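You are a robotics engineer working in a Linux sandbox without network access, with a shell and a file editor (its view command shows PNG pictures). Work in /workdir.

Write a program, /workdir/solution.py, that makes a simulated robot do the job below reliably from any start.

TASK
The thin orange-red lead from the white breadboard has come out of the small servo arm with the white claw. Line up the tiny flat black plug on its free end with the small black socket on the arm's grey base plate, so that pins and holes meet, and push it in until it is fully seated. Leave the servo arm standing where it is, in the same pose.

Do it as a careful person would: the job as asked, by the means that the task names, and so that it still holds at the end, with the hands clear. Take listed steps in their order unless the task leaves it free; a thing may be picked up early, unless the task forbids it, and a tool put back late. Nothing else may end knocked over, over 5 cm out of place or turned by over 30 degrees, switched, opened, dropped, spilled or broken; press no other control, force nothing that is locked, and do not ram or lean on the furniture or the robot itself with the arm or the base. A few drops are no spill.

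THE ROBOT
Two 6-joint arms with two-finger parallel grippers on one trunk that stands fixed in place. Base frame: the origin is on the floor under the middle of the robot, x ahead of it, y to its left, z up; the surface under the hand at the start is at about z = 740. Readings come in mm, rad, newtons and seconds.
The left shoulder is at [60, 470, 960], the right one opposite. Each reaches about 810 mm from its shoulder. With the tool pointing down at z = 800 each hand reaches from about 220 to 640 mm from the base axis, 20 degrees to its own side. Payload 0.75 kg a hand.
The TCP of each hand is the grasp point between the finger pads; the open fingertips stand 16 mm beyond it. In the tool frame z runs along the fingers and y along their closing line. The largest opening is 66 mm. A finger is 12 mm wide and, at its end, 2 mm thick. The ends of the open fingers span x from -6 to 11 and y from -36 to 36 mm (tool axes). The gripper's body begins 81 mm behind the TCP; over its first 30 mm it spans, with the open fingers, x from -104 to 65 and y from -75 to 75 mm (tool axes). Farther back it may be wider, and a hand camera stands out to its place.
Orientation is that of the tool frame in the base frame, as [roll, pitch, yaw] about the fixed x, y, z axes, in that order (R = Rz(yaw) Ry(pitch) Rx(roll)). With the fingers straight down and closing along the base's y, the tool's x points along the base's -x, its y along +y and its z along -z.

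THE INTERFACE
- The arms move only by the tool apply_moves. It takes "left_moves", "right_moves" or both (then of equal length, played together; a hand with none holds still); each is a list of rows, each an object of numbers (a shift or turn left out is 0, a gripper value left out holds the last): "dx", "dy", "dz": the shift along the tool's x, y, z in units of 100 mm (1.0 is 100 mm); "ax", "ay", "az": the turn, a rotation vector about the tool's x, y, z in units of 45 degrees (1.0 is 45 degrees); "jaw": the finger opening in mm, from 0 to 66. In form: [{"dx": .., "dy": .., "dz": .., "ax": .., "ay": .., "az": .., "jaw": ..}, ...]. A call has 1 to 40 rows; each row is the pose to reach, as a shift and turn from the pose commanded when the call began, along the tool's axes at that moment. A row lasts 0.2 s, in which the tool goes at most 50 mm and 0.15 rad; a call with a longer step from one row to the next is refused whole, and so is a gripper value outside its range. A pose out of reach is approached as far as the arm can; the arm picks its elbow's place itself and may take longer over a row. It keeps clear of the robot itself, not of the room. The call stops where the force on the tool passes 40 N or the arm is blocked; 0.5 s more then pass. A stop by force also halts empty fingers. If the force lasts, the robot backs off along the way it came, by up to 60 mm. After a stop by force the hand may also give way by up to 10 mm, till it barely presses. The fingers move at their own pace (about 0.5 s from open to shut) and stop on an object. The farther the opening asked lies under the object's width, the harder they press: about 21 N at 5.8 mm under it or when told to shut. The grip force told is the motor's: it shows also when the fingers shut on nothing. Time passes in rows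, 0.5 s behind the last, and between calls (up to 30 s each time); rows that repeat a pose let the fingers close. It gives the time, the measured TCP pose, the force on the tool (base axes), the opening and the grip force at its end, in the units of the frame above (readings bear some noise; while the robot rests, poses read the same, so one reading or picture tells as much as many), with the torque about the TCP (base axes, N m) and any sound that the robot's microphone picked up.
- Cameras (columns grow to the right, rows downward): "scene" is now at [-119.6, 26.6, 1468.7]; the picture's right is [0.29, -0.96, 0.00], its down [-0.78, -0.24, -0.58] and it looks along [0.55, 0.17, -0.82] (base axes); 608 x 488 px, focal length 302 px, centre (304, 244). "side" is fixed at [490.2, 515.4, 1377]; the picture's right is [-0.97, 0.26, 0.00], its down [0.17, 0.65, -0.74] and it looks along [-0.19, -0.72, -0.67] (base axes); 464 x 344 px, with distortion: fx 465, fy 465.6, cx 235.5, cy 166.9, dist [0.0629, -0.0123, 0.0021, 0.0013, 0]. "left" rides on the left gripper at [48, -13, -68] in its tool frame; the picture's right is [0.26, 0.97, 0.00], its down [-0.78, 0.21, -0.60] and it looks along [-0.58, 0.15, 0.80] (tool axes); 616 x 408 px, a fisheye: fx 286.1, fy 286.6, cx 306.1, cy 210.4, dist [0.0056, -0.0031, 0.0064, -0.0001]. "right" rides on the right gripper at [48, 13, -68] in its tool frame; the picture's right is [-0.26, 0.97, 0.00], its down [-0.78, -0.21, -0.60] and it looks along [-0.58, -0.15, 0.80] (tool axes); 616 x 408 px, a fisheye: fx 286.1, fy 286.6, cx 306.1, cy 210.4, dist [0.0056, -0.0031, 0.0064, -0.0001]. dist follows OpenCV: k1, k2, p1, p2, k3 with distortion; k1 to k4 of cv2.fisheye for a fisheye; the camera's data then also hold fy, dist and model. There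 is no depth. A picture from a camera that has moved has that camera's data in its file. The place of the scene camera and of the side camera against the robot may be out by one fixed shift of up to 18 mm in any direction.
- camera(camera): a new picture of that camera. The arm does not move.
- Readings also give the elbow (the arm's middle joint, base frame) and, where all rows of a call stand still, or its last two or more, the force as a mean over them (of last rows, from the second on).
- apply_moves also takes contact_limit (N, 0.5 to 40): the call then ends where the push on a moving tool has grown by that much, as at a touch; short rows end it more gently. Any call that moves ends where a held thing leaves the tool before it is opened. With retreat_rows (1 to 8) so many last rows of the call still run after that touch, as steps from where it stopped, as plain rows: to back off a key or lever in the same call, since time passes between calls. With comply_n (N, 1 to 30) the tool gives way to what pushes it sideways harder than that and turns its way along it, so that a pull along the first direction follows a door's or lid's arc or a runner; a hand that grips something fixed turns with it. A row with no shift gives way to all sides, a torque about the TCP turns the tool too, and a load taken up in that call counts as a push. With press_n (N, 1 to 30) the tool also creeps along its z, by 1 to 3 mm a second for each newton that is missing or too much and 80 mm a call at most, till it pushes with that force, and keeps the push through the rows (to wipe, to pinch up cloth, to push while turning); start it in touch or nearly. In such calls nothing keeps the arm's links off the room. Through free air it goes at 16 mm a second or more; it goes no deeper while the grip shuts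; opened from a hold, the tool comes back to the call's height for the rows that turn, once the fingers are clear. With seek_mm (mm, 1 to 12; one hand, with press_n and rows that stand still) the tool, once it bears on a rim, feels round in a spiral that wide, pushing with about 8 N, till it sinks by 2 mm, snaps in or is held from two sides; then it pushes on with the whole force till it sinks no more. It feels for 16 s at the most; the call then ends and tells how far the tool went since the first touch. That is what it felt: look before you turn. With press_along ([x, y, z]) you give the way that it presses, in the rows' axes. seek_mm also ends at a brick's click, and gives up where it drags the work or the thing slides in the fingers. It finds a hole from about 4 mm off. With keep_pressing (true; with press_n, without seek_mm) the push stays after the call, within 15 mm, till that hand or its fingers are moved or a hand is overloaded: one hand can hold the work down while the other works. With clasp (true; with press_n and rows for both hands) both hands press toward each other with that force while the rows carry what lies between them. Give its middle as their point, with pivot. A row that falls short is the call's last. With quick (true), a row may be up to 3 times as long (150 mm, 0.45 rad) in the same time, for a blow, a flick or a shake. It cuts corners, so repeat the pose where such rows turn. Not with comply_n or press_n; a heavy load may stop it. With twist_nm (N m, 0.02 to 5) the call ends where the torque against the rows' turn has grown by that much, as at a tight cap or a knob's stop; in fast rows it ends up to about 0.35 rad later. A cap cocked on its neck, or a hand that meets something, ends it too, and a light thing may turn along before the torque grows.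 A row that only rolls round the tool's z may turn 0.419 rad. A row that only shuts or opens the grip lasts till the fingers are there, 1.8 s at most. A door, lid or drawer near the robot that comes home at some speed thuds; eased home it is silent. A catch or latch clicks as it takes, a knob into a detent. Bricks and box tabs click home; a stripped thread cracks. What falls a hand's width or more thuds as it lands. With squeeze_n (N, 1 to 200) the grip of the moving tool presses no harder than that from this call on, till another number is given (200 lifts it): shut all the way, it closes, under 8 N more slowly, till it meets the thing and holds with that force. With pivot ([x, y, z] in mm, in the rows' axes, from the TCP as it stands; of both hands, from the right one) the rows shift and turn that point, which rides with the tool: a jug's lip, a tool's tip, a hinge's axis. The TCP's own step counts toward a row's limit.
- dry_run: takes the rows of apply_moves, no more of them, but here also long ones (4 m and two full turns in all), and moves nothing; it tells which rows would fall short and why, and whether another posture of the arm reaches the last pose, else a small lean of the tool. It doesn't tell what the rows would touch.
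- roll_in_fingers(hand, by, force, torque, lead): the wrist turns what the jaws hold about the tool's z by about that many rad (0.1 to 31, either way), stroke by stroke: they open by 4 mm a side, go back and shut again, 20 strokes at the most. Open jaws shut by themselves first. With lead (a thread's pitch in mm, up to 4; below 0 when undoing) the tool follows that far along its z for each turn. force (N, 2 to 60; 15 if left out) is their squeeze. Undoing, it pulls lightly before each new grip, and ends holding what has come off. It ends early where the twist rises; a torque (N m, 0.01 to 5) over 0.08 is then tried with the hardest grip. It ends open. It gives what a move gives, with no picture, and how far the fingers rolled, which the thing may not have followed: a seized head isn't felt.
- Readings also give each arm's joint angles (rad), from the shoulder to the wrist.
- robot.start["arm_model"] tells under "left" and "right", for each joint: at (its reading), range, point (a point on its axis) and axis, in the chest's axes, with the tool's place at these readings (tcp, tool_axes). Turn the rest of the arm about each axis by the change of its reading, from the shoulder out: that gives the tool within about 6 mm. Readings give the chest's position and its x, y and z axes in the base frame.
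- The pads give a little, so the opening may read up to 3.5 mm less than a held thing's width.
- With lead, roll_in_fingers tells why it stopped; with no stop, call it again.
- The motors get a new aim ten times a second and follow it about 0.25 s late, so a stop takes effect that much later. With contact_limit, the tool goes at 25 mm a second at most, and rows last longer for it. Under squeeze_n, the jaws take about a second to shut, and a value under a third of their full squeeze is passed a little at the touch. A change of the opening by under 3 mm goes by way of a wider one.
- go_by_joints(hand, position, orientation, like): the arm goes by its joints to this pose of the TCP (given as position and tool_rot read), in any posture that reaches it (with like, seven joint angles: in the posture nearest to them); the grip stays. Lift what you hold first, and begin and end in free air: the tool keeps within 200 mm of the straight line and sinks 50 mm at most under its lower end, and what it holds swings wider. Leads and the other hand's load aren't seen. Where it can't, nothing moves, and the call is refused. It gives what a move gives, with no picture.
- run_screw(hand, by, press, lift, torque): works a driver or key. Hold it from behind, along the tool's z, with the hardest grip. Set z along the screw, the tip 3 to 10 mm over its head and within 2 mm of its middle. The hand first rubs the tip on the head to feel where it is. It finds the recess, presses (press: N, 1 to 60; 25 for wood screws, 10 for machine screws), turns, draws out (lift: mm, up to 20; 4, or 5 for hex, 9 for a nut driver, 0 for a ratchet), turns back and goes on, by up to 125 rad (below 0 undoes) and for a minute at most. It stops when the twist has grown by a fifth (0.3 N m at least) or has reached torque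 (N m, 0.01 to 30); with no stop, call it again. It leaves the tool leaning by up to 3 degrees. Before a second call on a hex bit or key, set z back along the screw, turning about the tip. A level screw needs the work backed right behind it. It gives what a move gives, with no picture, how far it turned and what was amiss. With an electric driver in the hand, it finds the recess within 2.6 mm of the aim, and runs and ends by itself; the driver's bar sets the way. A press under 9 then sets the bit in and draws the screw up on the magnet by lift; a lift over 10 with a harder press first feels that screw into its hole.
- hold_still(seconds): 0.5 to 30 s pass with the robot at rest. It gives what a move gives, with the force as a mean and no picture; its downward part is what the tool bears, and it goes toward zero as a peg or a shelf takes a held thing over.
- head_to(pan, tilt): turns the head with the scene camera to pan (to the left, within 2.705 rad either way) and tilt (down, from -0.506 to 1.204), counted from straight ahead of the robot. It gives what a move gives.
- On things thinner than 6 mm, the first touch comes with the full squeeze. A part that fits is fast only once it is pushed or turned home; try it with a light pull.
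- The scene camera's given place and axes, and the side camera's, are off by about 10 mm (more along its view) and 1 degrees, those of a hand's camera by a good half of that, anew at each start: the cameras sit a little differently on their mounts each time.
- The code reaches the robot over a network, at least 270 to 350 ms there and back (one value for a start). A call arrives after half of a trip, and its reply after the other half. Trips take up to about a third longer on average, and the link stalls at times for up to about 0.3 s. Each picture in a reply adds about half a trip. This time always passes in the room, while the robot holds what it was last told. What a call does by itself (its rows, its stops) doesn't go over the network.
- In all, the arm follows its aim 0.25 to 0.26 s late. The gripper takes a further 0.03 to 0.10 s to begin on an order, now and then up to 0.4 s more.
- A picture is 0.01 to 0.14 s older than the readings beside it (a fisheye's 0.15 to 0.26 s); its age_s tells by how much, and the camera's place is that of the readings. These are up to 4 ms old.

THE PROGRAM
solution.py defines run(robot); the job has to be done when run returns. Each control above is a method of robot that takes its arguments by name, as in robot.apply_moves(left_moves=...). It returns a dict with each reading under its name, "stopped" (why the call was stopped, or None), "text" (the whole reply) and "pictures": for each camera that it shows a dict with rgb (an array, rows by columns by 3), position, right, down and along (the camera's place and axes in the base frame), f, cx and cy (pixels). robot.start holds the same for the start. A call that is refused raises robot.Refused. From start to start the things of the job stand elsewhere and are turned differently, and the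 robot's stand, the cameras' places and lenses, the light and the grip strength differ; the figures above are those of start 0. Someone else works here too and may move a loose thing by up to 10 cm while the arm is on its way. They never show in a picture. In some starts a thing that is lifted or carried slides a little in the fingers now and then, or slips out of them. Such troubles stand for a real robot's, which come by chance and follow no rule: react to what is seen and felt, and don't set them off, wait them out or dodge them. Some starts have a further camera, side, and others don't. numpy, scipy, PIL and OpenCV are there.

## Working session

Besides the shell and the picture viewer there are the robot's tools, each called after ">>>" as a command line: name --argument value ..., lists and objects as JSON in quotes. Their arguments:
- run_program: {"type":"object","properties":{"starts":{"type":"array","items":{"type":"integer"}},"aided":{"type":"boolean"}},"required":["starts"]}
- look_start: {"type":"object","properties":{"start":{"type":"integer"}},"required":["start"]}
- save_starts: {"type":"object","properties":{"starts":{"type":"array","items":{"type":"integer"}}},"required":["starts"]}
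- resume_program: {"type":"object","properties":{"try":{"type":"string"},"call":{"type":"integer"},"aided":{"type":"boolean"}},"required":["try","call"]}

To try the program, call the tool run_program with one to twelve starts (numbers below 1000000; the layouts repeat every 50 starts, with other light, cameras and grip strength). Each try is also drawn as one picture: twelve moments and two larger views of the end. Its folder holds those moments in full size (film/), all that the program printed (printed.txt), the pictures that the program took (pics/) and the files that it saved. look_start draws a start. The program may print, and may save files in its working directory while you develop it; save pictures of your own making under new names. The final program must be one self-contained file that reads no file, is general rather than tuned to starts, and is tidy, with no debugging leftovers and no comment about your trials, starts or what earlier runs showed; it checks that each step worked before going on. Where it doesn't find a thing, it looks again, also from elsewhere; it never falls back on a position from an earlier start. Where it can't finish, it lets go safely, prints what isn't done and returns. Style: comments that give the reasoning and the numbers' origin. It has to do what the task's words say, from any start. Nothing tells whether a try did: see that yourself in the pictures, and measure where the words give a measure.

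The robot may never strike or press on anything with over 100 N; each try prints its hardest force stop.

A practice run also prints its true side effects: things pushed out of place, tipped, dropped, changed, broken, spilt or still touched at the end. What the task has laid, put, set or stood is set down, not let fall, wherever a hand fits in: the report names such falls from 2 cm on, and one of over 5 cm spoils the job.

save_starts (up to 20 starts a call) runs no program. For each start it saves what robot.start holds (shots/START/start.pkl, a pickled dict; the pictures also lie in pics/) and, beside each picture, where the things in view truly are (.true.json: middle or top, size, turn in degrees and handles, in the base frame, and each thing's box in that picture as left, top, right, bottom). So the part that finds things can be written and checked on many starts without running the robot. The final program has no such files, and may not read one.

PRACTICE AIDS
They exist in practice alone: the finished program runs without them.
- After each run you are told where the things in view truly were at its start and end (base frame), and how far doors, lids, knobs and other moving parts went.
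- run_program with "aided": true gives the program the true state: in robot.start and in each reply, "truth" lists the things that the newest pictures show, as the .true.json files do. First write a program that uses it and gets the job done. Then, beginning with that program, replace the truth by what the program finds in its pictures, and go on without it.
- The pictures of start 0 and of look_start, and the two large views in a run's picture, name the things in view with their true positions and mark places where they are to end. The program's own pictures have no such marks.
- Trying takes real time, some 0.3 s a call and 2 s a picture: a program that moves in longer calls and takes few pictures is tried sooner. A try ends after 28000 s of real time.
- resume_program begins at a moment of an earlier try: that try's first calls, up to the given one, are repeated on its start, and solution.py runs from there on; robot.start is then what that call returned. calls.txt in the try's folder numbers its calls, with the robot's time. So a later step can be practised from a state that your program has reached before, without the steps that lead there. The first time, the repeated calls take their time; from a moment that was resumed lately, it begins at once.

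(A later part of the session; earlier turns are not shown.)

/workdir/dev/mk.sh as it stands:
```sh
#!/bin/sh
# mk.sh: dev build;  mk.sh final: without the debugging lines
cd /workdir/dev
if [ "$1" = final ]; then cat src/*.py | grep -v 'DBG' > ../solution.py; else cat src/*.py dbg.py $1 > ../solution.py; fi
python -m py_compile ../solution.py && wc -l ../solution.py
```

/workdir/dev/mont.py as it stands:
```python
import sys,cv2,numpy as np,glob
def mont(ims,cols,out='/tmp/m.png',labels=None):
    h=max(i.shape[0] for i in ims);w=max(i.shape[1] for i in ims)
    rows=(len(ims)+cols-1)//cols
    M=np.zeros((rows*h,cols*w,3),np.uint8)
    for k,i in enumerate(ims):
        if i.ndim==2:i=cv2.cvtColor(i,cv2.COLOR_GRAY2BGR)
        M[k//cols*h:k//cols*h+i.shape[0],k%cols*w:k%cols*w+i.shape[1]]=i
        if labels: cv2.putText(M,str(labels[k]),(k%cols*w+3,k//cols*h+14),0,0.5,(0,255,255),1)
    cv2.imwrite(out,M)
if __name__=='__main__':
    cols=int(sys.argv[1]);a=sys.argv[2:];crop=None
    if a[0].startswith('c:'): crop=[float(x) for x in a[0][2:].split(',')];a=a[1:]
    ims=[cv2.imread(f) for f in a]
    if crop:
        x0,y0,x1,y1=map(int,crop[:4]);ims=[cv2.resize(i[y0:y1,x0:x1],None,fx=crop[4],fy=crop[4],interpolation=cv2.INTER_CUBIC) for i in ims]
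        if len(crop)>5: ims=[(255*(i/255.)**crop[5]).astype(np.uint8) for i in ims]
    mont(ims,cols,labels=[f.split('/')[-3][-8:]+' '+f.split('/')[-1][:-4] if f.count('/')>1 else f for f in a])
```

```bash
cd /workdir/dev; cat src/70_survey.py
```

```text
# ---------------------------------------------------------------- finding things

# How far an arm may be off: the described 2 to 6 degrees lie mostly in the wrist.
ERROR_SPREAD = np.array([0.015, 0.015, 0.015, 0.04, 0.04, 0.04, 0.5, 0.5, 1.5])
RIG_MIDDLE = np.array([15.0, 0.0, 45.0])


def on_bench(place):
    return pose([place[0], place[1], TABLE], about(Z, place[2]))


def within_reach(points):
    return (points[..., 0] > 240) & (points[..., 0] < 760) & (np.abs(points[..., 1]) < 450)


class Survey(Bench):
    """The bench together with the means to find what is on it.

    The servo arm doubles as a calibration target: each view of it gives the hand's true
    pose against it, and all such sightings together give its place and the arms' errors.
    """

    def __init__(self, link):
        super().__init__(link)
        self.sightings, self.places, self.misfit = [], np.zeros((0, 3)), 0.0
        self.recent = []
        self.rig_pixels = None  # where the scene camera shows the servo arm's dark parts

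    def survey(self):
        self.rig_pixels = None
        for arm in self.arms:
            # What stands on the bench is not known yet, so a low hand first rises above it all.
            if (low := TABLE + 170 - arm.tool[2, 3]) > 0 and self.rig is not None:
                arm.follow(arm.sweep(arm.tool, shifted(arm.tool, [0, 0, low])))
            arm.jump(arm.inverse(arm.rest))
        trouble = "the scene camera does not show the servo arm"
        for pan, tilt in ((0.0, 0.9), (-0.25, 1.05)):
            self.link.call("head_to", pan=pan, tilt=tilt)
            scene = self.link.picture("scene")
            for rig in self.rig_candidates(scene):
                self.rig, self.controller = rig, self.controller_in(scene, rig)
                try:
                    for arm in self.by_distance(rig[:3, 3]):
                        self.calibrate(arm)
                except Failed as failure:
                    trouble = str(failure)
                    self.park(arm)
                    continue
                # The scene camera misplaces the breadboard by about as much as the servo arm.
                self.controller = shifted(self.controller, np.clip((self.rig - rig)[:3, 3], -20, 20) / 2)
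                self.rig_pixels = scene.silhouette(rig, RIG) & (scene.grey < 0.4 * scene.bench.mean())
                return
        raise Failed(trouble)

    def rig_has_moved(self):
        """The robot's arms are dark too, so only a move can turn the servo arm's pixels bright."""
        if self.rig_pixels is None:
            return True
        scene = self.link.picture("scene")
        DBG2('moved', np.mean(scene.grey[self.rig_pixels] > 0.6 * scene.bench.mean()), self.rig_pixels.sum())
        return np.mean(scene.grey[self.rig_pixels] > 0.6 * scene.bench.mean()) > 0.15

    def by_distance(self, point):
        return sorted(self.arms, key=lambda arm: length(arm.shoulder - point))

    def rig_candidates(self, scene):
        turns, found = np.radians(np.arange(0, 360, 8)), []
        for seed in itertools.product((350, 550), (-300, -100, 100, 300), [0]):
            _, rig = match_shape(scene, RIG, on_bench(seed), 110, turns)
            score, rig = match_shape(scene, RIG, rig, 20, turns)
            in_camera = inv(scene.frame) @ rig
            sight = (scene, lambda x: in_camera @ pose([*x[:2], 0], about(Z, x[2])), rig_outline(scene))
            found.append((score + fit_outlines([sight], [10, 10, 0.1], (3, 2, 2))[2], rig))
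        best = []
        for _, rig in sorted(found, key=lambda entry: -entry[0]):
            if within_reach(rig[:3, 3]) and all(length((rig - old)[:3, 3]) > 30 for old in best):
                best.append(rig)
        return best[:2]

    def controller_in(self, scene, rig):
        scene = copy.copy(scene)
        taken = scene.silhouette(rig, RIG)
        for arm in self.arms:
            taken |= scene.silhouette(arm.tool, WHOLE_HAND)
        scene.grey = np.where(grown(taken, 8), scene.bench.mean(), scene.grey)
        found = [match_shape(scene, DISC, on_bench(seed), 110, [0.0])
                 for seed in itertools.product((450, 650), range(-300, 301, 200), [0])]
        return max(found, key=lambda entry: entry[0] + within_reach(entry[1][:3, 3]))[1]

    def calibrate(self, arm):
        """Finds where the arm's camera sits on the hand, and where the hand truly is."""
        views, fitted, mounted = [], 0, False
        while fitted < 4:
            if len(views) == fitted + 3:
                raise Failed(f"the {arm.hand} hand's pictures do not match the servo arm")
            view = self.view_of(arm, apply(self.rig, RIG_MIDDLE), (250, 280, 310), views, margin=45.0)
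            views.append(view)
            if not mounted:
                # Two openings tell the camera's distance from the fingers.
                shots = [(view, arm.opening)]
                arm.grip(30)
                mount, share = fit_mount(arm.hand, shots + [(arm.look(), arm.opening)])
                if share < 0.75:
                    continue
                arm.mount, mounted = mount, True
            fitted += self.sight_rig(arm, view)
        self.recent += [(arm, view) for view in views]
        self.park(arm)

    def sight_rig(self, arm, view):
        """Takes in a view of the whole servo arm; tells whether the model fitted it."""
        view.frame = arm.true_pose(view.joints) @ arm.mount
        for reach, turns in ((60, range(-10, 11, 5)), (130, range(0, 360, 8))):
            _, guess = match_shape(view, RIG, self.rig, reach, np.radians(turns))
            _, guess = match_shape(view, RIG, guess, 25, np.radians(range(-12, 13, 4)))
            in_camera = inv(view.frame) @ guess @ pose(RIG_MIDDLE)
            sight = (view, lambda x: in_camera @ from_twist(x) @ pose(-RIG_MIDDLE), rig_outline(view))
            fits = [fit_outlines([sight], np.repeat([10, 0.06], 3), (12, 10, 7, 5, 3, 2, 2), np.r_[offset, 0, 0, 0])
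                    for offset in np.vstack([np.zeros(3), 8 * sphere(6)])]
            x, covariance, share = max(fits, key=lambda fit: fit[2])
            if share > 0.75:
                # Beyond the fit's own doubt, the arm's model is good to 0.5 mm and 0.2 degrees.
                weight = np.linalg.cholesky(inv(4 * covariance + np.diag(np.repeat([0.5, 0.0035], 3) ** 2))).T
                self.add_sighting(arm, view.joints, arm.mount @ in_camera @ from_twist(x), weight)
                return True
        return False

    def add_sighting(self, arm, joints, in_tool, weight):
        def residuals(x):
            errors, places = x[:18].reshape(2, 9), x[18:].reshape(-1, 3)
            misses = [w @ to_twist(inv(on_bench(places[k]) @ pose(RIG_MIDDLE)) @ a.true_pose(q, errors[self.arms.index(a)]) @ seen)
                      for a, q, seen, w, k in self.sightings]
            return np.concatenate([*misses, *(errors / ERROR_SPREAD)])

        def solve(places):
            self.sightings[-1][-1] = len(places) - 1
            start = np.concatenate([*(a.error for a in self.arms), *places])
            return least_squares(residuals, start, x_scale="jac")

        self.sightings.append([arm, joints, in_tool, weight, 0])
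        fit = solve(self.places) if len(self.places) else None
        if fit is None or fit.cost > self.misfit + 40:
            # No error of the arms explains this sighting: the servo arm stands somewhere new.
            rig = arm.true_pose(joints) @ in_tool @ pose(-RIG_MIDDLE)
            fit = solve([*self.places, [*rig[:2, 3], np.arctan2(rig[1, 0], rig[0, 0])]])
        self.arms[0].error, self.arms[1].error = fit.x[:18].reshape(2, 9)
        self.places, self.misfit = fit.x[18:].reshape(-1, 3), fit.cost
        self.rig = on_bench(self.places[-1])

    def could_be_plug(self, points):
        return (within_reach(points) & (box_distance(apply(inv(self.rig), points), np.vstack([RIG, TOWER])) > 3)
                & (length(apply(inv(self.controller), points)[..., :2]) > 140))

    def likely_places(self):
        """Where on the bench the recent views suggest the plug, the likeliest first."""
        points, weights = np.zeros((0, 3)), np.zeros(0)
        for arm, view in self.recent:
            view.frame = arm.true_pose(view.joints) @ arm.mount
            pixels, sure = plug_spots(view)
            found = view.on_level(pixels, TABLE + 6)
            keep = self.could_be_plug(found) & ~sample(grown(view.silhouette(self.rig, np.vstack([RIG, TOWER])), 3), pixels, order=0)
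            points, weights = np.vstack([points, found[keep]]), np.r_[weights, sure[keep]]
        places = []
        while len(points):
            close = length(points[:, None] - points) < 20
            best = np.argmax(close @ weights + 0.1 * weights)
            if close[best] @ weights > 0.5:
                places.append(points[best])
            points, weights = points[~close[best]], weights[~close[best]]
        return places

    def find_plug(self, expected):
        """The plug's pose and its lead; the lead alone where it runs into hiding at the expected place."""
        if expected is not None:
            with reported():
                return self.inspect(expected)
            with reported():
                return None, self.find_lead(expected)
        ruled_out = []
        for place in self.search():
            if sum(length(place - old) < 25 for old in ruled_out) < 2:
                with reported():
                    return self.inspect(place)
                ruled_out.append(place)
        raise Failed("the plug is nowhere to be seen")

    def find_lead(self, end):
        """The lead, from where it is lost to sight near end."""
        target = self.rig[:3, 3] + 110 * unit((self.controller - self.rig)[:3, 3])
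        arm, views = self.take_turn(target), []
        for _ in range(3):
            views.append(self.view_of(arm, (target + end) / 2, (230, 270, 310), views))
        for view in views:
            view.free[grown(view.silhouette(self.rig, TOWER), 3)] = 0
        points = np.vstack([view.on_level(np.argwhere(view.orange.T > 0.8), TABLE + z) for view in views for z in range(0, 30, 2)])
        points = points[(length(points - end) < 180) & (box_distance(apply(inv(self.rig), points), FOOT) > 15)]
        support = sum(sample(cv2.GaussianBlur(view.orange, (0, 0), 1.5), view.project(points)) for view in views)
        leads = [lead_through(views, point) for point in points[np.argsort(-support)[:60:6]]]
        leads = [lead[::way] for lead in leads for way in (1, -1) if len(lead) > 16]
        lead = min(leads, key=lambda lead: length(lead[0] - end) - 0.5 * len(lead), default=None)
        if lead is None or length(lead[0] - end) > 120:
            raise Failed(f"no lead runs toward {np.round(end)}")
        return lead

    def search(self):
        """Looks over the bench, part by part, and yields the places that may hold the plug."""
        here, there = self.rig[:3, 3], self.controller[:3, 3]
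        across = np.cross(unit(there - here), [0, 0, 100])
        for share, side in ((0.35, -0.7), (0.3, 0.5), (0, -1), (0, 1), (0.6, -1.5), (-0.3, 0), (0.6, 1.2)):
            target = here + share * (there - here) + side * across
            target[0] = np.clip(target[0], 320, 600)
            arm, views = self.take_turn(target), []
            for _ in range(2):
                views.append(self.view_of(arm, target, (280, 320, 360), views))
            self.recent += [(arm, view) for view in views]
            places, self.recent = self.likely_places(), []
            yield from places[:2]

    def take_turn(self, point):
        arm, other = self.by_distance(point)
        self.park(other)
        return arm

    def inspect(self, near):
        """The plug's pose and its lead, from three close views that agree."""
        arm, views = self.take_turn(near), []
        for _ in range(6):
            views.append(self.view_of(arm, near + [0, 0, 8], (150, 180, 215), views[-3:], small=True))
            self.recent.append((arm, views[-1]))
            places = [p for p in plug_places(views[-3:]) if self.could_be_plug(p) and length(p - near) < 130]
            places.sort(key=lambda place: length(place - near) > 25)
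            if len(views) < 3:
                continue
            if not places and len(views) > 3:
                break
            for place in places[:2]:
                trial = [copy.copy(view) for view in views[-3:]]
                plug, share = fit_plug(trial, place)
                lead, _ = trace_lead(trial, plug)
                if len(lead) > 5 and share > 0.6 and abs(arch_of(plug, lead)) > 1.5:
                    aimed, near = length(place - near) < 40, place
                    if aimed and share > 1.0 - 0.04 * len(views):
                        return plug @ pose(axes=about(Z, np.pi * (arch_of(plug, lead) > 0))), lead
                    break
        raise Failed(f"close views show no plug near {np.round(near)}")
```

```bash
cd /workdir/dev; cat src/80_grips.py
```

```text
# ---------------------------------------------------------------- choosing a grip
# Each cost is the square of a risk over the amount at which it begins to matter, so a
# grip that costs under 1 is easy and one that costs over 3 is doubtful.

# The seated plug in the servo arm's axes. It also goes in back to front, but its pins meet,
# and the display lights, only with its gold side toward the servo and its lead arching away.
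SEAT = pose([-52.0, 21.0, 22.0])
# It still goes in 3 degrees off upright and 6 degrees turned, which helps an arm at full reach.
LEEWAY = np.radians([(x, y, z) for x, y in ((0, 0), (-3, 0), (3, 0), (0, -3), (0, 3)) for z in (0, -6, 6)])
FLAT, EDGEWISE = 3.0, 12.0      # the plug's width between the fingers
STAND_OFF = pose([0, 0, -55])   # at a lean of 45 degrees this lifts the tips over the lead
TAUT = 460.0                    # from the disc's middle to the plug, with the lead straight

Grip = collections.namedtuple("Grip", "cost arm tool opening held width", defaults=[None] * 5)
Drag = collections.namedtuple("Drag", "cost arm start end", defaults=[None] * 3)


def tilted(held, angle):
    """The held plug, turned about the fingers' closing line through the middle of its foot."""
    foot = apply(held, [0, 0, -6])
    return pose(foot, about(Y, angle)) @ pose(-foot) @ held


def lifts_above(tools, floor):
    """How far each tool pose has to rise for the corners of the fingertips to clear the floor."""
    return np.maximum(floor - apply(tools, FINGER_BLADE[:4])[..., 2].min(axis=1), 0)


def shove_cost(tools, openings, width, lead):
    """The cost of the fingers shoving the lead aside on their way in, which tips the plug."""
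    x, y, z = np.moveaxis(apply(inv(tools), lead[2:]), -1, 0)
    back, half = FINGERTIP[2] - z, np.reshape(openings, (-1, 1)) / 2
    # The wedge that FINGER_BLADE sweeps as it comes in and shuts.
    depth = np.min([back, x + 1.6 + 0.365 * back, 8.2 + 0.2 * back - x,
                    np.abs(y) - np.minimum(half, width / 2 + 0.1 * back),
                    half + 2.3 + 0.42 * back - np.abs(y)], axis=0)
    # The lead slides off the wedge's sides, but its blunt end carries the lead along.
    off_end = np.maximum(np.abs(x - FINGERTIP[0]) - 5, np.abs(np.abs(y) - half - 1) - 1)
    shove = np.maximum(np.maximum(depth + 2, back * np.clip(1 - off_end / 3, 0, 1)), 0)
    lever = 6 + LEAD_STEP * np.arange(2, len(lead))
    return 5 * np.tanh(((shove / lever).max(axis=1) / 0.15) ** 2 / 5)  # at worst it takes another look


class Planner(Survey):
    """Picks grips that suit both the place where the plug lies and the socket."""

    def __init__(self, link):
        super().__init__(link)
        self.at_rest = None  # the plug and its lead as first seen
        self.tried = []      # grips that have not led to a seated plug

    def effort(self, arm, tools, opening, least):
        """The cost of each tool pose; inf where it is out of reach or leaves less room than least."""
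        cost = arm.strain(arm.joints_for(tools))
        able = np.isfinite(cost)
        gap = self.clearance(tools[able], np.broadcast_to(opening, able.shape)[able])
        cost[able] += np.where(gap < least, np.inf, (np.maximum(least + 8 - gap, 0) / 6) ** 2)
        return cost

    def seating(self, arm, held, width):
        """For each hold, its cost at the socket and how the plug is best set there."""
        seats = SEAT @ pose([0, 0, -6], Rotation.from_rotvec(LEEWAY).as_matrix()) @ pose([0, 0, 6])
        costs = self.effort(arm, self.rig @ seats @ inv(held)[:, None], width + 4, 0.5) + length(LEEWAY / [0.04, 0.04, 0.15]) ** 2
        seats = seats[costs.argmin(axis=1)]
        # It is good to have room to rock the plug.
        rocked = [self.effort(arm, self.rig @ seats @ inv(tilted(held, angle)), width, 0.5) for angle in (-0.12, 0.12)]
        return 0.6 * costs.min(axis=1) + 0.2 * np.minimum(rocked, 4).sum(axis=0), seats

    def winding_cost(self, arm, plug, lead, tools, held):
        """The cost of twisting the lead between pick and socket, and of winding it round a finger.

        A wound lead is 25 mm shorter, and if it is taut the opening finger pulls the plug out.
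        """
        seat, anchor = self.rig @ SEAT, self.controller[:3, 3]
        seated = seat @ inv(held)
        # The wrist cannot roll past its limits, so the joints decide which way round the hand turns.
        rolls = [arm.side * (q[:, 0] - q[:, 5] - q[:, 3] * np.cos(q[:, 4])) for q in map(arm.joints_for, (tools, seated))]
        turn = rolls[1] - rolls[0]
        turn += wrapped(bearing(seat[:3, 0]) - bearing(plug[:3, 0]) - turn)
        course = np.vstack([-plug[:3, 0], lead[4:] - plug[:3, 3], anchor - plug[:3, 3], anchor - seat[:3, 3]])
        curl = wrapped(np.diff(bearing(course))).sum() - turn
        # The lead passes over fingers that lean well, and catches only where it curls round to them.
        wrists = -inv(held)[:, :3, 2]
        ahead = (np.sign(curl) * bearing(-wrists) - 0.8) % (2 * np.pi)
        leaning = np.clip((length(wrists[:, :2]) - 0.2 - 0.4 * np.maximum(-wrists[:, 0], 0)) / 0.2, 0, 1)
        wound = np.clip(np.abs(curl) - ahead, 0, 1) * leaning + np.clip(np.abs(curl) - 1, 0, 1) * (1 - leaning)
        taut = np.clip((length(anchor - seat[:3, 3]) - TAUT + 50) / 50, 0, 2)
        return (np.maximum(np.abs(curl) - 2.2, 0) / 1.6) ** 2 + wound * (0.3 + 2.5 * taut)

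    def ways_to_hold(self, arm, width, lead):
        """Costs, tool poses, openings and holds that fit the socket; lead and tools in the plug's axes."""
        flat = width == FLAT
        # Friction holds the plug edgewise up to 30 degrees askew; beyond that it flips flat.
        heading, skew, lean, slide, rise = combinations(
            np.radians([90, 270] if flat else [0, 180]), np.radians([0] if flat else np.arange(-21, 22, 7)),
            np.radians(np.arange(-36, 57, 4)), (-2.5, 0, 2.5) if flat else [0], (0, 2) if flat else [0])
        # The tips cover the plug's middle, and their lower corner stays 3 mm above its foot.
        tips = np.c_[slide if flat else 2 * np.sin(lean), 0 * lean, np.maximum(-1.5, 6 * np.abs(np.sin(lean)) - 3) + rise]
        held = inv(pose(axes=about(Z, heading + skew)) @ pose(tips, pointing_down(0, lean)) @ pose(-FINGERTIP))
        cost = self.seating(arm, held, width)[0] + (slide / 6) ** 2 + (rise / 3) ** 2 + (skew / 0.27) ** 2
        # Fingers that shut on the flat faces swing the plug into line, so they may come at it askew.
        swings = np.radians(np.stack(combinations([0], *[np.arange(-45, 46, 15) if flat else [0]] * 2), axis=1))
        k, s, room = combinations(np.flatnonzero(cost < 8), np.flatnonzero(length(swings) < 0.8), (8, 16) if flat else (8, 16, 28))
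        tools = pose(axes=Rotation.from_rotvec(swings).as_matrix())[s] @ inv(held)[k]
        openings = np.abs(tools[:, :3, 1]) @ (PLUG[1] - PLUG[0]) + room
        cost = cost[k] + (length(swings[s]) / 0.55) ** 2 + (room / 50) ** 2 + shove_cost(tools, openings, width, lead)
        good = cost < 9
        return cost[good], tools[good], openings[good], held[k][good]

    def plan_grip(self, plug, lead):
        best = Grip(np.inf)
        floor = apply(plug, list(itertools.product(*PLUG.T)))[:, 2].min()
        for arm, width in itertools.product(self.arms, (EDGEWISE, FLAT)):
            cost, tools, openings, held = self.ways_to_hold(arm, width, apply(inv(plug), lead))
            # Where the plug has fallen over, the bench keeps the tips from going as deep.
            lifts = lifts_above(plug @ tools, floor + 0.5)
            tools = shifted(plug @ tools, np.outer(lifts, [0, 0, 1]))
            cost += (lifts / 2.5) ** 2 + self.winding_cost(arm, plug, lead, tools, held)
            cost += sum(apart(inv(held), inv(old.held)) < 30 for old in self.tried if old.arm is arm)
            cost, k = self.cheapest_pick(arm, cost, tools, openings, best.cost, 600)
            if cost < best.cost:
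                best = Grip(cost, arm, tools[k], openings[k], shifted(held[k], -lifts[k] * tools[k, 2, :3]), width)
        return best

    def cheapest_pick(self, arm, costs, tools, openings, bound, count):
        """The least cost, with the effort of getting there added, and its index.

        Of those that may stay under bound it tries count, mostly from among the cheapest.
        """
        at_least = costs + arm.strain(arm.joints_for(tools))
        if not (at_least < bound).any():
            return np.inf, None
        k = np.argsort(at_least)[np.unique(np.geomspace(1, (at_least < bound).sum(), count).astype(int)) - 1]
        costs = costs[k] + self.effort(arm, np.array([tools[k], tools[k] @ STAND_OFF]), openings[k], 7.0).max(axis=0)
        return costs.min(), k[costs.argmin()]

    def better_spots(self):
        """Places of the lead, in its shape at rest, with the cost of a grip there; the best first."""
        plug, lead = self.at_rest
        swing, pull = combinations(np.arange(-0.9, 0.91, 0.1), np.arange(-50, 176, 25))
        out = (plug - self.controller)[:3, 3]
        spots = self.controller[:3, 3] + about(Z, swing) @ out * (1 + pull / length(out))[:, None]
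        keep = ((length(out) + pull < TAUT - 65) | (pull <= 0)) & (box_distance(apply(inv(self.rig), spots), FOOT) > 35)
        # The plug turns along with part of the swing, and settles within 20 degrees of that.
        moves = pose(spots[keep, None], about(Z, 0.6 * swing[keep, None] + [-0.35, 0, 0.35])) @ pose(-plug[:3, 3])
        cost = np.full(moves.shape[:2], 15.0)
        for arm, width in itertools.product(self.arms, (EDGEWISE, FLAT)):
            costs, tools, openings, held = self.ways_to_hold(arm, width, apply(inv(plug), lead))
            for at in np.ndindex(cost.shape if len(costs) else 0):
                there = moves[at] @ plug
                wound = costs + self.winding_cost(arm, there, apply(moves[at], lead), there @ tools, held)
                cost[at] = min(cost[at], self.cheapest_pick(arm, wound, there @ tools, openings, cost[at], 10)[0])
        # The lead swings round the breadboard more readily than it straightens or curls.
        cost = cost.mean(axis=1) + ((swing / 0.9) ** 2 + (pull / 110) ** 2)[keep]
        return [(apply(moves[k, 1], lead), cost[k]) for k in np.argsort(cost)[:20]]

    def plan_drag(self, lead):
        """The best way to take hold of the lead and draw the plug to a better spot."""
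        best = Drag(np.inf)
        count = min(len(lead), len(self.at_rest[1])) - 2
        k, heading, lean = combinations(np.arange(10, count, 2), np.radians([-25, 0, 25, 155, 180, 205]),
                                        np.radians(np.arange(-30, 46, 15)))
        tools = pose(lead[k], pointing_down(heading + bearing(lead[k + 2] - lead[k - 2]), lean)) @ pose([0, 0, 5] - FINGERTIP)
        tools = shifted(tools, np.outer(lifts_above(tools, TABLE - 0.5), [0, 0, 1]))
        # 50 mm from the plug the lead stands clear of the bench and still steers the plug.
        base = shove_cost(tools, 16.0, 0.0, lead[:8]) + ((k - 13) / 10) ** 2
        spots = self.better_spots()
        for arm in self.arms:
            start = base + self.effort(arm, np.array([tools, tools @ STAND_OFF]), 16, 9.0).max(axis=0)
            # A hand that cannot go all the way takes the lead part of it.
            n, part, turn = combinations(np.argsort(start)[:min(40, np.isfinite(start).sum())], (1, 0.8, 0.5), (0, -0.5, 0.5))
            for wanted, there in spots:
                if len(n) and there < best.cost:
                    goals = lead[k[n]] + part[:, None] * (wanted[k[n]] - lead[k[n]]) * [1, 1, 0]
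                    ends = pose(goals, about(Z, turn)) @ shifted(tools[n], -lead[k[n]])
                    end = self.effort(arm, np.array([ends, ends @ STAND_OFF]), 16, 9.0).max(axis=0)
                    cost = there + 4 * (1 - part) + (start[n] + end + turn ** 2) / 3
                    if cost.min() < best.cost:
                        best = Drag(cost.min(), arm, tools[n[np.argmin(cost)]], ends[np.argmin(cost)])
        return best
```

```bash
cd /workdir/dev; cat src/90_job.py; cat dbg.py; cat y5.py; cat lib.py util.py
```

```text
# ---------------------------------------------------------------- the job

HOVER = 10.0  # above the seat; the lead's arch then still passes under the boom
ABOVE = pose([-6, 0, HOVER])  # a little away from the servo, as the hand arrives some millimetres off
SLACK = 12.0
ATTEMPTS, PATIENCE = 12, 1200.0  # seconds; an attempt takes about 100


class Job(Planner):
    def __init__(self, link):
        super().__init__(link)
        self.expected = None  # where the plug was left
        self.working = None   # the arm whose hand is down among the things
        self.put_down = None  # the tool pose at which that hand, if shut, can let go
        self.drags = 0

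    def attempt(self):
        """One go at the job, from wherever the plug lies; tells whether it ended seated."""
        if self.rig_has_moved():
            self.survey()
        plug, lead = self.find_plug(self.expected)
        self.at_rest, self.expected = self.at_rest or (plug, lead), lead[0]
        grip = Grip(np.inf) if plug is None else self.plan_grip(plug, lead)
        drag = self.plan_drag(lead) if grip.cost > 2.5 else Drag(np.inf)
        # A drag has risks of its own, and each one that did not help counts against the next.
        if drag.cost + 1.2 + self.drags < grip.cost:
            self.drag(drag)
            return False
        if np.isinf(grip.cost):
            raise Failed("neither hand can get at the plug or its lead")
        self.tried.append(grip)
        self.plug_in(grip, self.pick(grip, plug))
        seated = grip.arm.tool
        self.let_go()
        if not self.link.snapped:
            raise Failed("the plug came out again when it was let go")
        if not self.display_lit(grip.arm):
            self.unplug(grip, seated)
            raise Failed("the display stays dark, so the pins have not met")
        return True

    def stand_off(self, arm, tool, opening):
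        self.park(self.other(arm))
        self.travel(arm, tool @ STAND_OFF, opening)
        arm.creep(tool @ STAND_OFF)
        self.check_rig()
        self.working = arm

    def check_rig(self):
        if self.rig_has_moved():
            raise Failed("the servo arm has been moved")

    def close_on(self, arm, tool):
        for back in (12, 5, 2, 0, 0):
            arm.creep(tool @ pose([0, 0, -back]))
        self.put_down = tool
        arm.grip(0, 5)

    def drag(self, drag):
        """Draws the lead along the bench; the plug trails and stands up again by itself."""
        self.stand_off(drag.arm, drag.start, 16)
        drag.arm.creep(drag.start @ pose([0, 0, -30]))
        self.close_on(drag.arm, drag.start)
        if not drag.arm.holding:
            raise Failed("the fingers have missed the lead")
        self.drags += 1
        self.put_down = drag.end
        self.expected = self.expected + apply(drag.end, FINGERTIP) - apply(drag.start, FINGERTIP)
        self.let_go()

    def pick(self, grip, plug):
        """Takes the plug, looking at it again on the way in; gives its pose in the hand."""
        arm, approach, sights = grip.arm, inv(plug) @ grip.tool, []
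        self.stand_off(arm, grip.tool, grip.opening)
        x = np.zeros(6)
        for back in (35, 20, 12):
            view = arm.look()
            in_camera, outline = inv(view.frame) @ plug, plug_outline(view)
            sights.append((view, lambda x, seen=in_camera: seen @ from_twist(x), outline))
            x[:3] += best_slide(view, in_camera @ from_twist(x), outline, 12) @ in_camera[:3, :3]
            x, _, share = fit_outlines(sights, np.repeat([3, 0.04], 3), (5, 4, 3, 2, 2), x)
            (DBG if back == 12 else DBG2)('approach', x[:3], np.degrees(x[3:]), share)
            if share < 0.5:
                raise Failed("the plug is not where it was seen")
            arm.creep(plug @ from_twist(x) @ approach @ pose([0, 0, -back]))
        self.close_on(arm, plug @ from_twist(x) @ approach)
        self.expected = None
        arm.follow(arm.sweep(arm.tool, self.put_down @ pose([0, 0, -20])))
        return self.sight_held(grip, grip.held)

    def sight_held(self, grip, held):
        """The plug's pose in the hand, seen against the bright bench."""
        arm = grip.arm
        # The pads give by about a millimetre, and a plug that sits askew is wider.
        if not -2.2 < arm.opening - grip.width < 2:
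            raise Failed(f"the fingers are {arm.opening} mm apart, not on the plug as planned")
        view = arm.look()
        sight = (view, lambda x: inv(arm.mount) @ pose(held[:3, 3]) @ from_twist(x) @ pose(axes=held[:3, :3]), plug_outline(view))
        # Between the pads it can slide and pivot, and turn askew if held edgewise.
        spread = [1.5, 0.3, 1.5, 0.04, 0.12, 0.04] if grip.width == EDGEWISE else [1.5, 0.2, 1.5, 0.02, 0.08, 0.02]
        starts = [[x, 0, z, 0, angle, 0] for x, z, angle in itertools.product((0, -3, 3), (0, -3, 3), (0, -0.3, 0.3))]
        fits = [fit_outlines([sight], spread, (6, 4, 3, 2, 2), start) for start in starts]
        x, _, share = max(fits, key=lambda fit: fit[2] - 0.02 * length(fit[0] / spread))
        DBG('held', arm.opening, x[:3], np.degrees(x[3:]), share)
        if share < 0.4:
            raise Failed("the plug does not show between the fingers")
        return arm.mount @ sight[1](x)

    def plug_in(self, grip, held):
        arm = grip.arm
        self.check_rig()
        # The plug may slide on the way, so look again where it last has a bright ground.
        path = np.array([arm.tool, *self.low_route(arm, self.rig @ ABOVE @ self.seat_for(grip, held) @ inv(held))])
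        eyes, plugs = (apply(inv(self.rig) @ path, part[:3, 3]) for part in (arm.mount, held))
        bright = np.isinf(hits(eyes, unit(plugs - eyes), RIG, 12.0))
        way = path[:np.flatnonzero(bright).max(initial=0) + 1]
        for _ in range(3):
            arm.follow(way)
            held, opening = self.sight_held(grip, held), arm.opening
            seat = self.seat_for(grip, held)
            above = self.rig @ ABOVE @ seat @ inv(held)
            self.gain_slack(arm, above)
            arm.follow(self.low_route(arm, above))
            arm.creep(above)
            if self.insert(grip, self.sight_socket(arm, held) @ seat, held, opening):
                return
            arm.creep(above)
            way = self.low_route(arm, way[-1])
        raise Failed("the plug does not go into the socket")

    def seat_for(self, grip, held):
        (cost,), (seat,) = self.seating(grip.arm, held[None], grip.width)
        if np.isinf(cost):
            raise Failed("held like this, the plug cannot be brought to the socket")
        DBG2('seat', cost, tw(inv(SEAT) @ seat))
        return seat

    def gain_slack(self, arm, above):
        """Where the lead barely reaches, draws it a little past the socket: taut, it pulls the plug out."""
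        away = apply(above, FINGERTIP) - self.controller[:3, 3]
        if length(away) < TAUT - 40:
            return
        shifts = about(Z, np.arange(-1.2, 1.21, 0.2)) @ (SLACK * unit(away * [1, 1, 0]))
        gain = shifts @ unit(away) - self.effort(arm, shifted(above, shifts), arm.opening, 5.0)
        if gain.max() > 0:
            arm.follow(self.low_route(arm, shifted(above, shifts[np.argmax(gain)])))
            DBG('slack', float(gain.max()))

    def low_route(self, arm, goal):
        """A way for a hand that holds the plug or the lead: low, without stretching the lead
        and without winding it round the servo arm."""
        ends, anchor, axis = apply(np.array([arm.tool, goal]), FINGERTIP), self.controller[:3, 3], self.rig[:3, 3]

        def round_rig(points):
            return wrapped(bearing(points - axis) - bearing(anchor - axis))

        def off_plate(points):
            return box_distance(apply(inv(self.rig), points), FOOT)

        def allowed(tips):
            return ((tips[:, 2] > ends[:, 2].min() - 2) & (tips[:, 2] < max(ends[:, 2].max() + 2, TABLE + 40))
                    & (length(tips - anchor) < max(length(ends - anchor).max() + 5, TAUT - 25))
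                    & ((np.cos(round_rig(tips) - round_rig(ends).mean()) > -0.95) | (abs(round_rig(ends[1])) > 2))
                    & (off_plate(tips) > min(12, off_plate(ends).min() - 1)))
        return self.route(arm, goal, arm.opening, allowed)

    def sight_socket(self, arm, held):
        """The servo arm's pose as this hand sees it from here, which cancels the arm's errors."""
        view = arm.look()
        view.free[grown(view.silhouette(arm.tool @ held, [PLUG]), 6)] = 0
        pivot = SEAT[:3, 3]
        in_camera = inv(view.frame) @ self.rig @ pose(pivot)
        sight = (view, lambda x: in_camera @ from_twist(x) @ pose(-pivot), rig_outline(view))
        fits = [fit_outlines([sight], np.repeat([1.0, 0.005], 3), (7, 5, 3, 2, 2), np.r_[offset, 0, 0, 0])
                for offset in np.vstack([np.zeros(3), 3 * sphere(8)])]
        x, _, share = max(fits, key=lambda fit: fit[2] - 0.01 * length(fit[0][:3]))
        DBG('socket', x[:3], np.degrees(x[3:]), share)
        if share < 0.3:
            self.rig_pixels = None
            raise Failed("the socket is not where it was seen")
        return view.frame @ sight[1](x)

    def insert(self, grip, seat, held, opening):
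        """Lowers the plug into the socket and pushes it home; tells whether it snapped in.

        It goes in within about 2 mm and 4 degrees, so a miss is followed by rocking it and
        by setting it down a little aside. A changed opening means that it has turned in the fingers.
        """
        arm = grip.arm
        across = (seat @ inv(held))[:3, 1]
        along = unit(np.cross(across, [0, 0, 1]))
        steps = [([0, 0, z], 0, 0) for z in (HOVER, 6, 4)]
        for aside in (0 * along, 2.5 * along, -2.5 * along):
            steps += [(aside + [0, 0, z], 0, 0) for z in (3, 2, 1, 0, -0.7)]
            steps += [(aside + [0, 0, -1], angle, 2) for angle in np.radians([0, 0, 5, 10, 15, 7, 0, -5, -10, -15, -7, 0])]
        for n, (shift, angle, push) in enumerate(steps):
            if abs(arm.opening - opening) > 1.5:
                break
            tool = shifted(seat @ inv(tilted(held, angle)), shift)
            if np.isfinite(self.effort(arm, tool[None], grip.width, -1.5)[0]):
                arm.creep(tool, push=(0, 0, -push))
                DBG2('ins', n, tw(inv(seat) @ arm.tool @ held), arm.reading('ft_force'), arm.opening)
            if self.link.snapped:
                DBG('snapped at step', n)
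                for push in (4, 0.5):
                    arm.creep(arm.tool, push=(0, 0, -push))
                break
        return self.link.snapped

    def unplug(self, grip, seated):
        self.stand_off(grip.arm, seated, grip.width + 4)
        self.close_on(grip.arm, seated)
        self.put_down, self.expected = grip.tool, None
        grip.arm.creep(shifted(seated, [0, 0, HOVER]))

    def let_go(self):
        """Sets down what the hand holds, unless it is plugged in, and draws the fingers off it."""
        arm, put_down = self.working, self.put_down
        self.working = self.put_down = None
        if arm is None:
            return
        if put_down is not None and arm.holding and not self.link.snapped:
            with reported():
                arm.follow(arm.sweep(arm.tool, shifted(arm.tool, [0, 0, 5])))
                arm.follow(self.low_route(arm, shifted(put_down, [0, 0, 5])))
                for _ in range(2):
                    arm.creep(put_down)
        if self.expected is None:
            self.expected = np.r_[apply(arm.tool, FINGERTIP)[:2], TABLE + 10]
        if put_down is not None:
            # At the socket the servo leaves the fingers little room to open.
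            arm.grip(arm.opening + (10 if self.clearance(arm.tool, arm.opening + 10) > 8 else 4), 5)
        arm.follow(arm.tool @ pose(np.outer([0.05, 0.1, 0.2, 0.3, 0.45, 0.6, 0.8, 1], STAND_OFF[:3, 3])))

    def display_lit(self, arm):
        """Whether the display on the base plate shows its cyan text, some 200 square mm of it."""
        middle, views = apply(self.rig, RIG[1].mean(axis=0)), []
        for _ in range(3):
            view = self.view_of(arm, middle, (200, 250, 300), views, small=True)
            views.append(view)
            red, green, blue = view.rgb[grown(view.silhouette(self.rig, RIG[1:2]), 8)].T
            cyan = (np.minimum(green, blue) > red + 40) & (green > 100)
            area = cyan.sum() * (length(middle - view.frame[:3, 3]) / view.focal[0]) ** 2
            DBG('cyan', float(area))
            if area > 25:
                return True
        return False


def run(robot):
    job, lit = Job(Link(robot)), False
    for _ in range(ATTEMPTS):
        with reported():
            lit = job.attempt()
        with reported():
            job.let_go()
        if job.link.snapped or job.link.state["t"] > PATIENCE:
            break
    for arm in job.arms:
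        with reported():
            job.park(arm)
    if not job.link.snapped:
        print("Not done: the plug is not in its socket.")
    elif not lit:
        print("Not sure: the plug is in its socket, but the display was not seen to light.")


# ---- development only
import pickle, time, sys, traceback
np.set_printoptions(precision=2,suppress=True,linewidth=200)
def tw(T):
    t=to_twist(T); return np.r_[t[:3],np.degrees(t[3:])]
_Link=Link
class Link(_Link):
    def __init__(self,robot):
        _Link.__init__(self,robot); self.log=[]; self.moves=[]; self.truth={}; self.n=0; self.note(robot.start); globals()['LINK']=self
    def note(self,o):
        for t in o.get('truth',[]): self.truth[t['name']]=t
    def call(self,name,**k):
        o=_Link.call(self,name,**k); self.note(o); self.n+=1
        extra=[l for l in o['text'].split('\n') if not l.startswith(('left_','right_','chest','head','t:','stops so far','left joints allow','right joints allow'))]
        if extra: print('  [%d]'%self.n,extra)
        return o
    def picture(self,camera):
        o=self.robot.camera(camera=camera); self.note(o); self.n+=1
        f=sys._getframe(1); tag=f.f_code.co_name if f.f_code.co_name!='look' else f.f_back.f_code.co_name
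        self.log.append(dict(cam=camera,tag=tag,n=self.n,pic=o['pictures'][camera],state={k:v for k,v in self.state.items() if k not in('pictures','arm_model','truth')},truth=dict(self.truth)))
        a=f.f_locals.get('self')
        if isinstance(a,Arm): self.log[-1].update(mount=a.mount.copy(),error=a.error.copy())
        return View(o["pictures"][camera])
_play=Arm.play
def _logged(self,commands,*a,**k):
    c0,q0=self.command,self.joints
    _play(self,commands,*a,**k); self.link.moves.append(dict(hand=self.hand,n=self.link.n,t=self.link.state['t'],c0=c0,q0=q0,c=np.array(commands),q=self.joints,F=self.reading('ft_force'),w=self.opening,truth=dict(self.link.truth),tag=sys._getframe(1).f_code.co_name))
Arm.play=_logged
def dump():
    pickle.dump(LINK.log,open('log.pkl','wb')); pickle.dump(LINK.moves,open('moves.pkl','wb'))
def rigtruth():
    r=LINK.truth['servo claw rig']; return pose(r['centre'][:2]+[740],about(Z,np.radians(r['yaw'])))
def pt():
    if 'servo lead rig plug' not in LINK.truth: return ''
    p=LINK.truth['servo lead rig plug']; return f"TRUE {p['centre']} inrig {apply(inv(rigtruth()),p['centre']).round(1)} yaw {p['yaw']} tilt {p['tilt']}"
def store(B,name,**k):
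    L=B.link; L.call('hold_still',seconds=0.5)
    d={a:b for a,b in B.__dict__.items() if a not in('link','arms','recent','sightings','tried')}
    pickle.dump(dict(bench=d,arms=[{a:b for a,b in A.__dict__.items() if a!='link'} for A in B.arms],sight=[[B.arms.index(s[0])]+s[1:] for s in B.sightings],truth=L.truth,k=k,start={a:L.robot.start[a] for a in('arm_model','chest position')}),open(name,'wb')); print('stored',name,L.n)
def restore(robot,path,cls):
    st=pickle.load(open('/workdir/runs/'+path,'rb')); robot.start.update(st['start']); L=Link(robot); L.truth={**st['truth'],**L.truth}; B=cls(L); B.__dict__.update(st['bench'])
    for A,d in zip(B.arms,st['arms']): A.__dict__.update(d)
    B.sightings=[[B.arms[s[0]]]+s[1:] for s in st['sight']]
    return B,st['k']
def pp(T): return f"{T[:3,3].round(1)} yaw {np.degrees(np.arctan2(-T[0,1],T[1,1])):.0f} tilt {np.degrees(np.arccos(np.clip(abs(T[2,2]),0,1))):.0f}"
def DBG(*a):
    DBG2(*a)
    if a[0] not in('approach','held','socket','cyan') or a[0]!='cyan' and a[-1]<0.55: print(*[np.round(x,2) if isinstance(x,float) else np.round(x,1) if isinstance(x,np.ndarray) else x for x in a])
def DBG2(*a): print(LINK.n,*a,file=open('detail.txt','a'))
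def wrap(cls,name,f):
    old=getattr(cls,name)
    def new(self,*a,**k):
        r=old(self,*a,**k); f(self,r,*a); return r
    setattr(cls,name,new)
def desc(g): return 'none' if g.arm is None else f"{g.cost:.1f} {g.arm.hand} w{g.width:.0f} lean {np.degrees(np.arcsin(-g.tool[2,0])):.0f} open {g.opening:.0f}"
wrap(Job,'plan_grip',lambda s,r,plug,lead,*a:print('[%d]'%LINK.n,pp(plug),len(lead),'grip',desc(r)))
wrap(Job,'drag',lambda s,r,d:DBG('dragged',float(d.cost),d.arm.hand,(apply(d.end,FINGERTIP)-apply(d.start,FINGERTIP))[:2],tw(d.end@inv(d.start))[5].round()))
wrap(Job,'sight_held',lambda s,r,g,h:DBG2('held',pp(g.arm.tool@r),pt()))
wrap(Job,'sight_socket',lambda s,r,a,h:DBG2('hover',pp(inv(r)@a.tool@h),pt()))
_survey=Job.survey
def _s(self):
    _survey(self); globals()['JOB']=self; store(self,'s.pkl')
Job.survey=_s
_F=Failed.__init__
def _f(self,*a): _F(self,'[%d] '%LINK.n+a[0]+' @'+'<'.join(x.name for x in traceback.extract_stack()[-2:-6:-1]))
Failed.__init__=_f
wrap(Job,'inspect',lambda s,r,*a:DBG2('arch',apply(inv(r[0]),r[1][2:7])[:,0].mean(),pp(r[0]),pt()))
_run=run
def run(robot):
    try: _run(robot)
    finally: dump()
    print('END',LINK.n,LINK.state['t'],pt())
def resume(robot,name,call):
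    B,_=restore(robot,name+'/s.pkl',Job); B.link.call('hold_still',seconds=0.5); B.link.n=call
    for m in pickle.load(open(f'/workdir/runs/{name}/moves.pkl','rb')):
        if m['n']<=call: B.arms[HANDS.index(m['hand'])].command=m['c'][-1]
    return B
PATIENCE=500
def run(robot):
    B=resume(robot,'030_start56',27); l,r=B.arms
    try:
        B.travel(l,pose([420,130,1010],pointing_down(-np.pi/2,1.35)))
        for h in (0,np.pi/2,np.pi*.99-1.2,-np.pi/2+.3):
            try:
                B.travel(r,pose([420,-20,950],pointing_down(h,0)),2.3); l.look()
            except Failed as f: print(f)
    except Failed as f: print(f)
    finally: dump()
import glob as _g
from util import *
for _f in sorted(_g.glob('/workdir/dev/src/*.py')): exec(compile(open(_f).read(),_f,'exec'))
def toolpose(st,h): return pose(st[h+'_position'],Rotation.from_euler('xyz',st[h+'_tool_rot']).as_matrix())
def show(v,pts=None,k=1,crop=None,g=0.6,cols=None,mask=None):
    im=gam(np.ascontiguousarray(v.rgb[:,:,::-1]),g)
    if mask is not None:
        im=im.copy(); cv2.drawContours(im,cv2.findContours(mask.astype(np.uint8),cv2.RETR_LIST,cv2.CHAIN_APPROX_NONE)[0],-1,(255,100,0),1)
    x0,y0,x1,y1=[int(a) for a in crop] if crop is not None else (0,0,im.shape[1],im.shape[0])
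    im=cv2.warpAffine(im,np.array([[k,0,(.5-x0)*k-.5],[0,k,(.5-y0)*k-.5]]),(int((x1-x0)*k),int((y1-y0)*k)),flags=cv2.INTER_CUBIC)
    if pts is not None:
        for i,p in enumerate(pts):
            if np.all(np.abs(p)<3000): cv2.circle(im,(int(round((p[0]-x0+.5)*k-.5)),int(round((p[1]-y0+.5)*k-.5))),1 if k>1.5 else 0,(0,255,0) if cols is None else cols[i],-1)
    return im
def tw(T):
    t=to_twist(T); return np.r_[t[:3],np.degrees(t[3:])]
class R_: pass
def fakearm(hand,s=3):
    r=R_(); r.start=shot(s); return Arm(Link(r),hand)
def turn(x=0.,y=0.,z=0.): return Rotation.from_rotvec([x,y,z]).as_matrix()
def rigof(T):
    r=T['servo claw rig']; return pose(r['centre'][:2]+[740],about(Z,np.radians(r['yaw'])))
def getview(e,arm=None):
    v=View(e['pic'])
    if 'mount' in e:
        a=ARMS[e['cam']]; a.link.state=e['state']; a.mount,a.error=e['mount'],e['error']; v.joints=a.joints; v.frame=a.tool@a.mount; v.tool=a.tool
        v.free[grown(finger_mask(v,a.mount,a.opening),1)]=0
    return v
ARMS={h:fakearm(h) for h in HANDS}
def DBG(*a): print(*[np.round(x,2) if isinstance(x,float) else np.round(x,1) if isinstance(x,np.ndarray) else x for x in a])
def DBG2(*a): pass
import sys; sys.path.insert(0,'/workdir/dev')
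import pickle,glob,json,numpy as np,cv2
from mont import mont
from scipy.spatial.transform import Rotation as Rot
np.set_printoptions(precision=2,suppress=True,linewidth=180)
def load(n):
    return pickle.load(open(glob.glob(f'/workdir/runs/{n:03d}_*')[0]+'/log.pkl','rb'))
def gam(im,g=0.55): return (255*(im/255.)**g).astype(np.uint8)
def bgr(e): return np.ascontiguousarray(e['pic']['rgb'][:,:,::-1])
def truth(s):
    T={}
    for f in glob.glob(f'/workdir/shots/{s}/pics/*.true.json'):
        for t in json.load(open(f))['things']: T[t['name']]=t
    return T
def shot(s): return pickle.load(open(f'/workdir/shots/{s}/start.pkl','rb'))
def grid(im,x0,y0,x1,y1,k,step=20):
    o=cv2.resize(im[y0:y1,x0:x1],None,fx=k,fy=k,interpolation=cv2.INTER_CUBIC)
    for x in range((x0+step-1)//step*step,x1,step):
        X=int((x-x0+.5)*k); cv2.putText(o,str(x),(X-12,10),0,0.35,(255,0,0),1)
        for y in range((y0+step-1)//step*step,y1,step):
            Y=int((y-y0+.5)*k); cv2.drawMarker(o,(X,Y),(255,255,0),0,5,1); cv2.putText(o,str(y),(0,Y+3),0,0.35,(255,0,0),1)
    return o
K=dict(f=286.1,fy=286.6,cx=306.1,cy=210.4,dist=[0.0056,-0.0031,0.0064,-0.0001])
def fproj(P,K=K):
    P=np.asarray(P,float); r=np.hypot(P[...,0],P[...,1])+1e-12; t=np.arctan2(r,P[...,2]); k=K['dist']; t2=t*t
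    d=t*(1+t2*(k[0]+t2*(k[1]+t2*(k[2]+t2*k[3]))))/r
    return np.stack([K['f']*d*P[...,0]+K['cx'],K['fy']*d*P[...,1]+K['cy']],-1)
def fray(uv,K=K):
    uv=np.asarray(uv,float); x=(uv[...,0]-K['cx'])/K['f']; y=(uv[...,1]-K['cy'])/K['fy']; d=np.hypot(x,y)+1e-12; t=d.copy(); k=K['dist']
    for _ in range(6): t2=t*t; t=d/(1+t2*(k[0]+t2*(k[1]+t2*(k[2]+t2*k[3]))))
    return np.stack([x/d*np.sin(t),y/d*np.sin(t),np.cos(t)],-1)
def campose(p):
    R=np.stack([p['right'],p['down'],p['along']],1); return np.array(p['position'],float),Rot.from_matrix(R).as_matrix()
def Rz(a): return Rot.from_euler('z',a).as_matrix()
def Ex(w): return Rot.from_rotvec(w).as_matrix()
def Lg(R): return Rot.from_matrix(R).as_rotvec()
def run_(n): return pickle.load(open(f'/workdir/runs/{n}/log.pkl','rb')),pickle.load(open(f'/workdir/runs/{n}/moves.pkl','rb'))
```

```bash
cd /workdir/dev; ./mk.sh final; for s in 57 50 55 65; do echo == $s; cat ../runs/033_start$s/printed.txt | cut -c1-200 | head -50; done
```

```text
1577 ../solution.py
== 57
stored s.pkl 31
[41] [496.7 177.9 746.7] yaw -157 tilt 1 41 grip none
dragged 4.63 left [  45.6 -158.5] -29.0
[65] [522.3  35.6 746.2] yaw -134 tilt 2 45 grip none
dragged 15.52 left [-14.1  96.2] 29.0
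[89] [506.9 131.7 746.3] yaw -139 tilt 1 43 grip none
[99] the fingers have missed the lead @drag<new<attempt<run
[109] [507.4 142.9 746.5] yaw -160 tilt 2 43 grip none
[119] the fingers have missed the lead @drag<new<attempt<run
[129] [508.9 150.  746.8] yaw -167 tilt 1 44 grip none
dragged 4.81 left [  33.7 -127.2] -29.0
[153] [545.8  16.  745.3] yaw -131 tilt 1 46 grip 3.6 right w3 lean 34 open 22
slack 11.44
  [187] ['heard: snap']
snapped at step 8
END 195 431.2 TRUE [433.0, -55.0, 762.0] inrig [-51.9  21.   22. ] yaw 111.0 tilt 0
== 50
stored s.pkl 29
[39] [516.7  95.4 745.8] yaw 14 tilt 2 23 grip 8.2 left w3 lean -10 open 25
[49] the fingers have missed the lead @drag<new<attempt<run
[61] [510.  100.8 745.9] yaw 28 tilt 5 46 grip 7.7 left w3 lean -18 open 19
dragged 4.01 left [-115.6  132.3] -0.0
[86] [396.1 232.7 745.2] yaw 29 tilt 3 23 grip 3.4 left w3 lean -28 open 11
[104] held like this, the plug cannot be brought to the socket @seat_for<plug_in<attempt<run
[118] [393.4 232.5 745.9] yaw 26 tilt 1 46 grip 4.4 left w3 lean -28 open 11
[136] held like this, the plug cannot be brought to the socket @seat_for<plug_in<attempt<run
[150] [391.5 232.8 745.5] yaw 29 tilt 1 25 grip 5.0 left w3 lean 26 open 19
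  [175] ['heard: snap']
snapped at step 1
END 183 366.5 TRUE [470.0, -1.0, 762.0] inrig [-52.5  21.1  22. ] yaw -156.0 tilt 0
== 55
stored s.pkl 30
[40] [380.4  71.5 744.6] yaw 31 tilt 3 42 grip none
dragged 3.32 left [161.9 -59.6] 0.0
[68] [523.5   7.1 744.8] yaw 59 tilt 25 21 grip 4.7 right w3 lean 25 open 11
held 2.4 [0. 0. 0.] [-0. -0.  0.] 0.0
[86] the plug does not show between the fingers @sight_held<new<pick<attempt
[101] [516.  -20.  744.3] yaw 73 tilt 31 6 grip 1.3 right w12 lean 26 open 20
[118] the fingers are 0.0 mm apart, not on the plug as planned @sight_held<new<pick<attempt
[130] [583.6  56.3 750.2] yaw 110 tilt 83 46 grip none
[140] the fingers have missed the lead @drag<new<attempt<run
[157] close views show no plug near [586.  51. 751.] @inspect<new<find_plug<attempt
[175] the fingers have missed the lead @drag<new<attempt<run
[191] close views show no plug near [483.  83. 801.] @inspect<new<find_plug<attempt
[209] the fingers have missed the lead @drag<new<attempt<run
[225] close views show no plug near [489.  90. 807.] @inspect<new<find_plug<attempt
[243] the fingers have missed the lead @drag<new<attempt<run
Not done: the plug is not in its socket.
END 247 588.1 TRUE [499.0, -36.0, 742.0] inrig [ 101.3 -155.6    2. ] yaw 147.0 tilt 89
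== 65
stored s.pkl 29
[39] [319.4  95.5 745.9] yaw -54 tilt 34 28 grip 5.0 left w3 lean 43 open 30
dragged 3.74 left [61.2  5.9] -0.0
[63] [344.4 116.  746.5] yaw -94 tilt 33 46 grip 4.3 left w3 lean 31 open 19
held 0.9 [ 1.2 -0.1  1.1] [ 0.3  1.4 -0. ] 0.28
[80] the plug does not show between the fingers @sight_held<new<pick<attempt
[94] [340.6 117.2 746.8] yaw -85 tilt 34 46 grip 5.3 left w3 lean 27 open 19
[112] held like this, the plug cannot be brought to the socket @seat_for<plug_in<attempt<run
[126] [339.6 119.2 747.3] yaw -63 tilt 33 15 grip 4.7 left w3 lean -24 open 19
[144] held like this, the plug cannot be brought to the socket @seat_for<plug_in<attempt<run
[159] [337.9 120.9 746.1] yaw -44 tilt 34 34 grip 5.0 left w3 lean 41 open 19
  [190] ['heard: snap']
snapped at step 7
END 198 368.3 TRUE [507.0, -32.0, 762.0] inrig [-52.3  21.2  22. ] yaw -111.0 tilt 0
```

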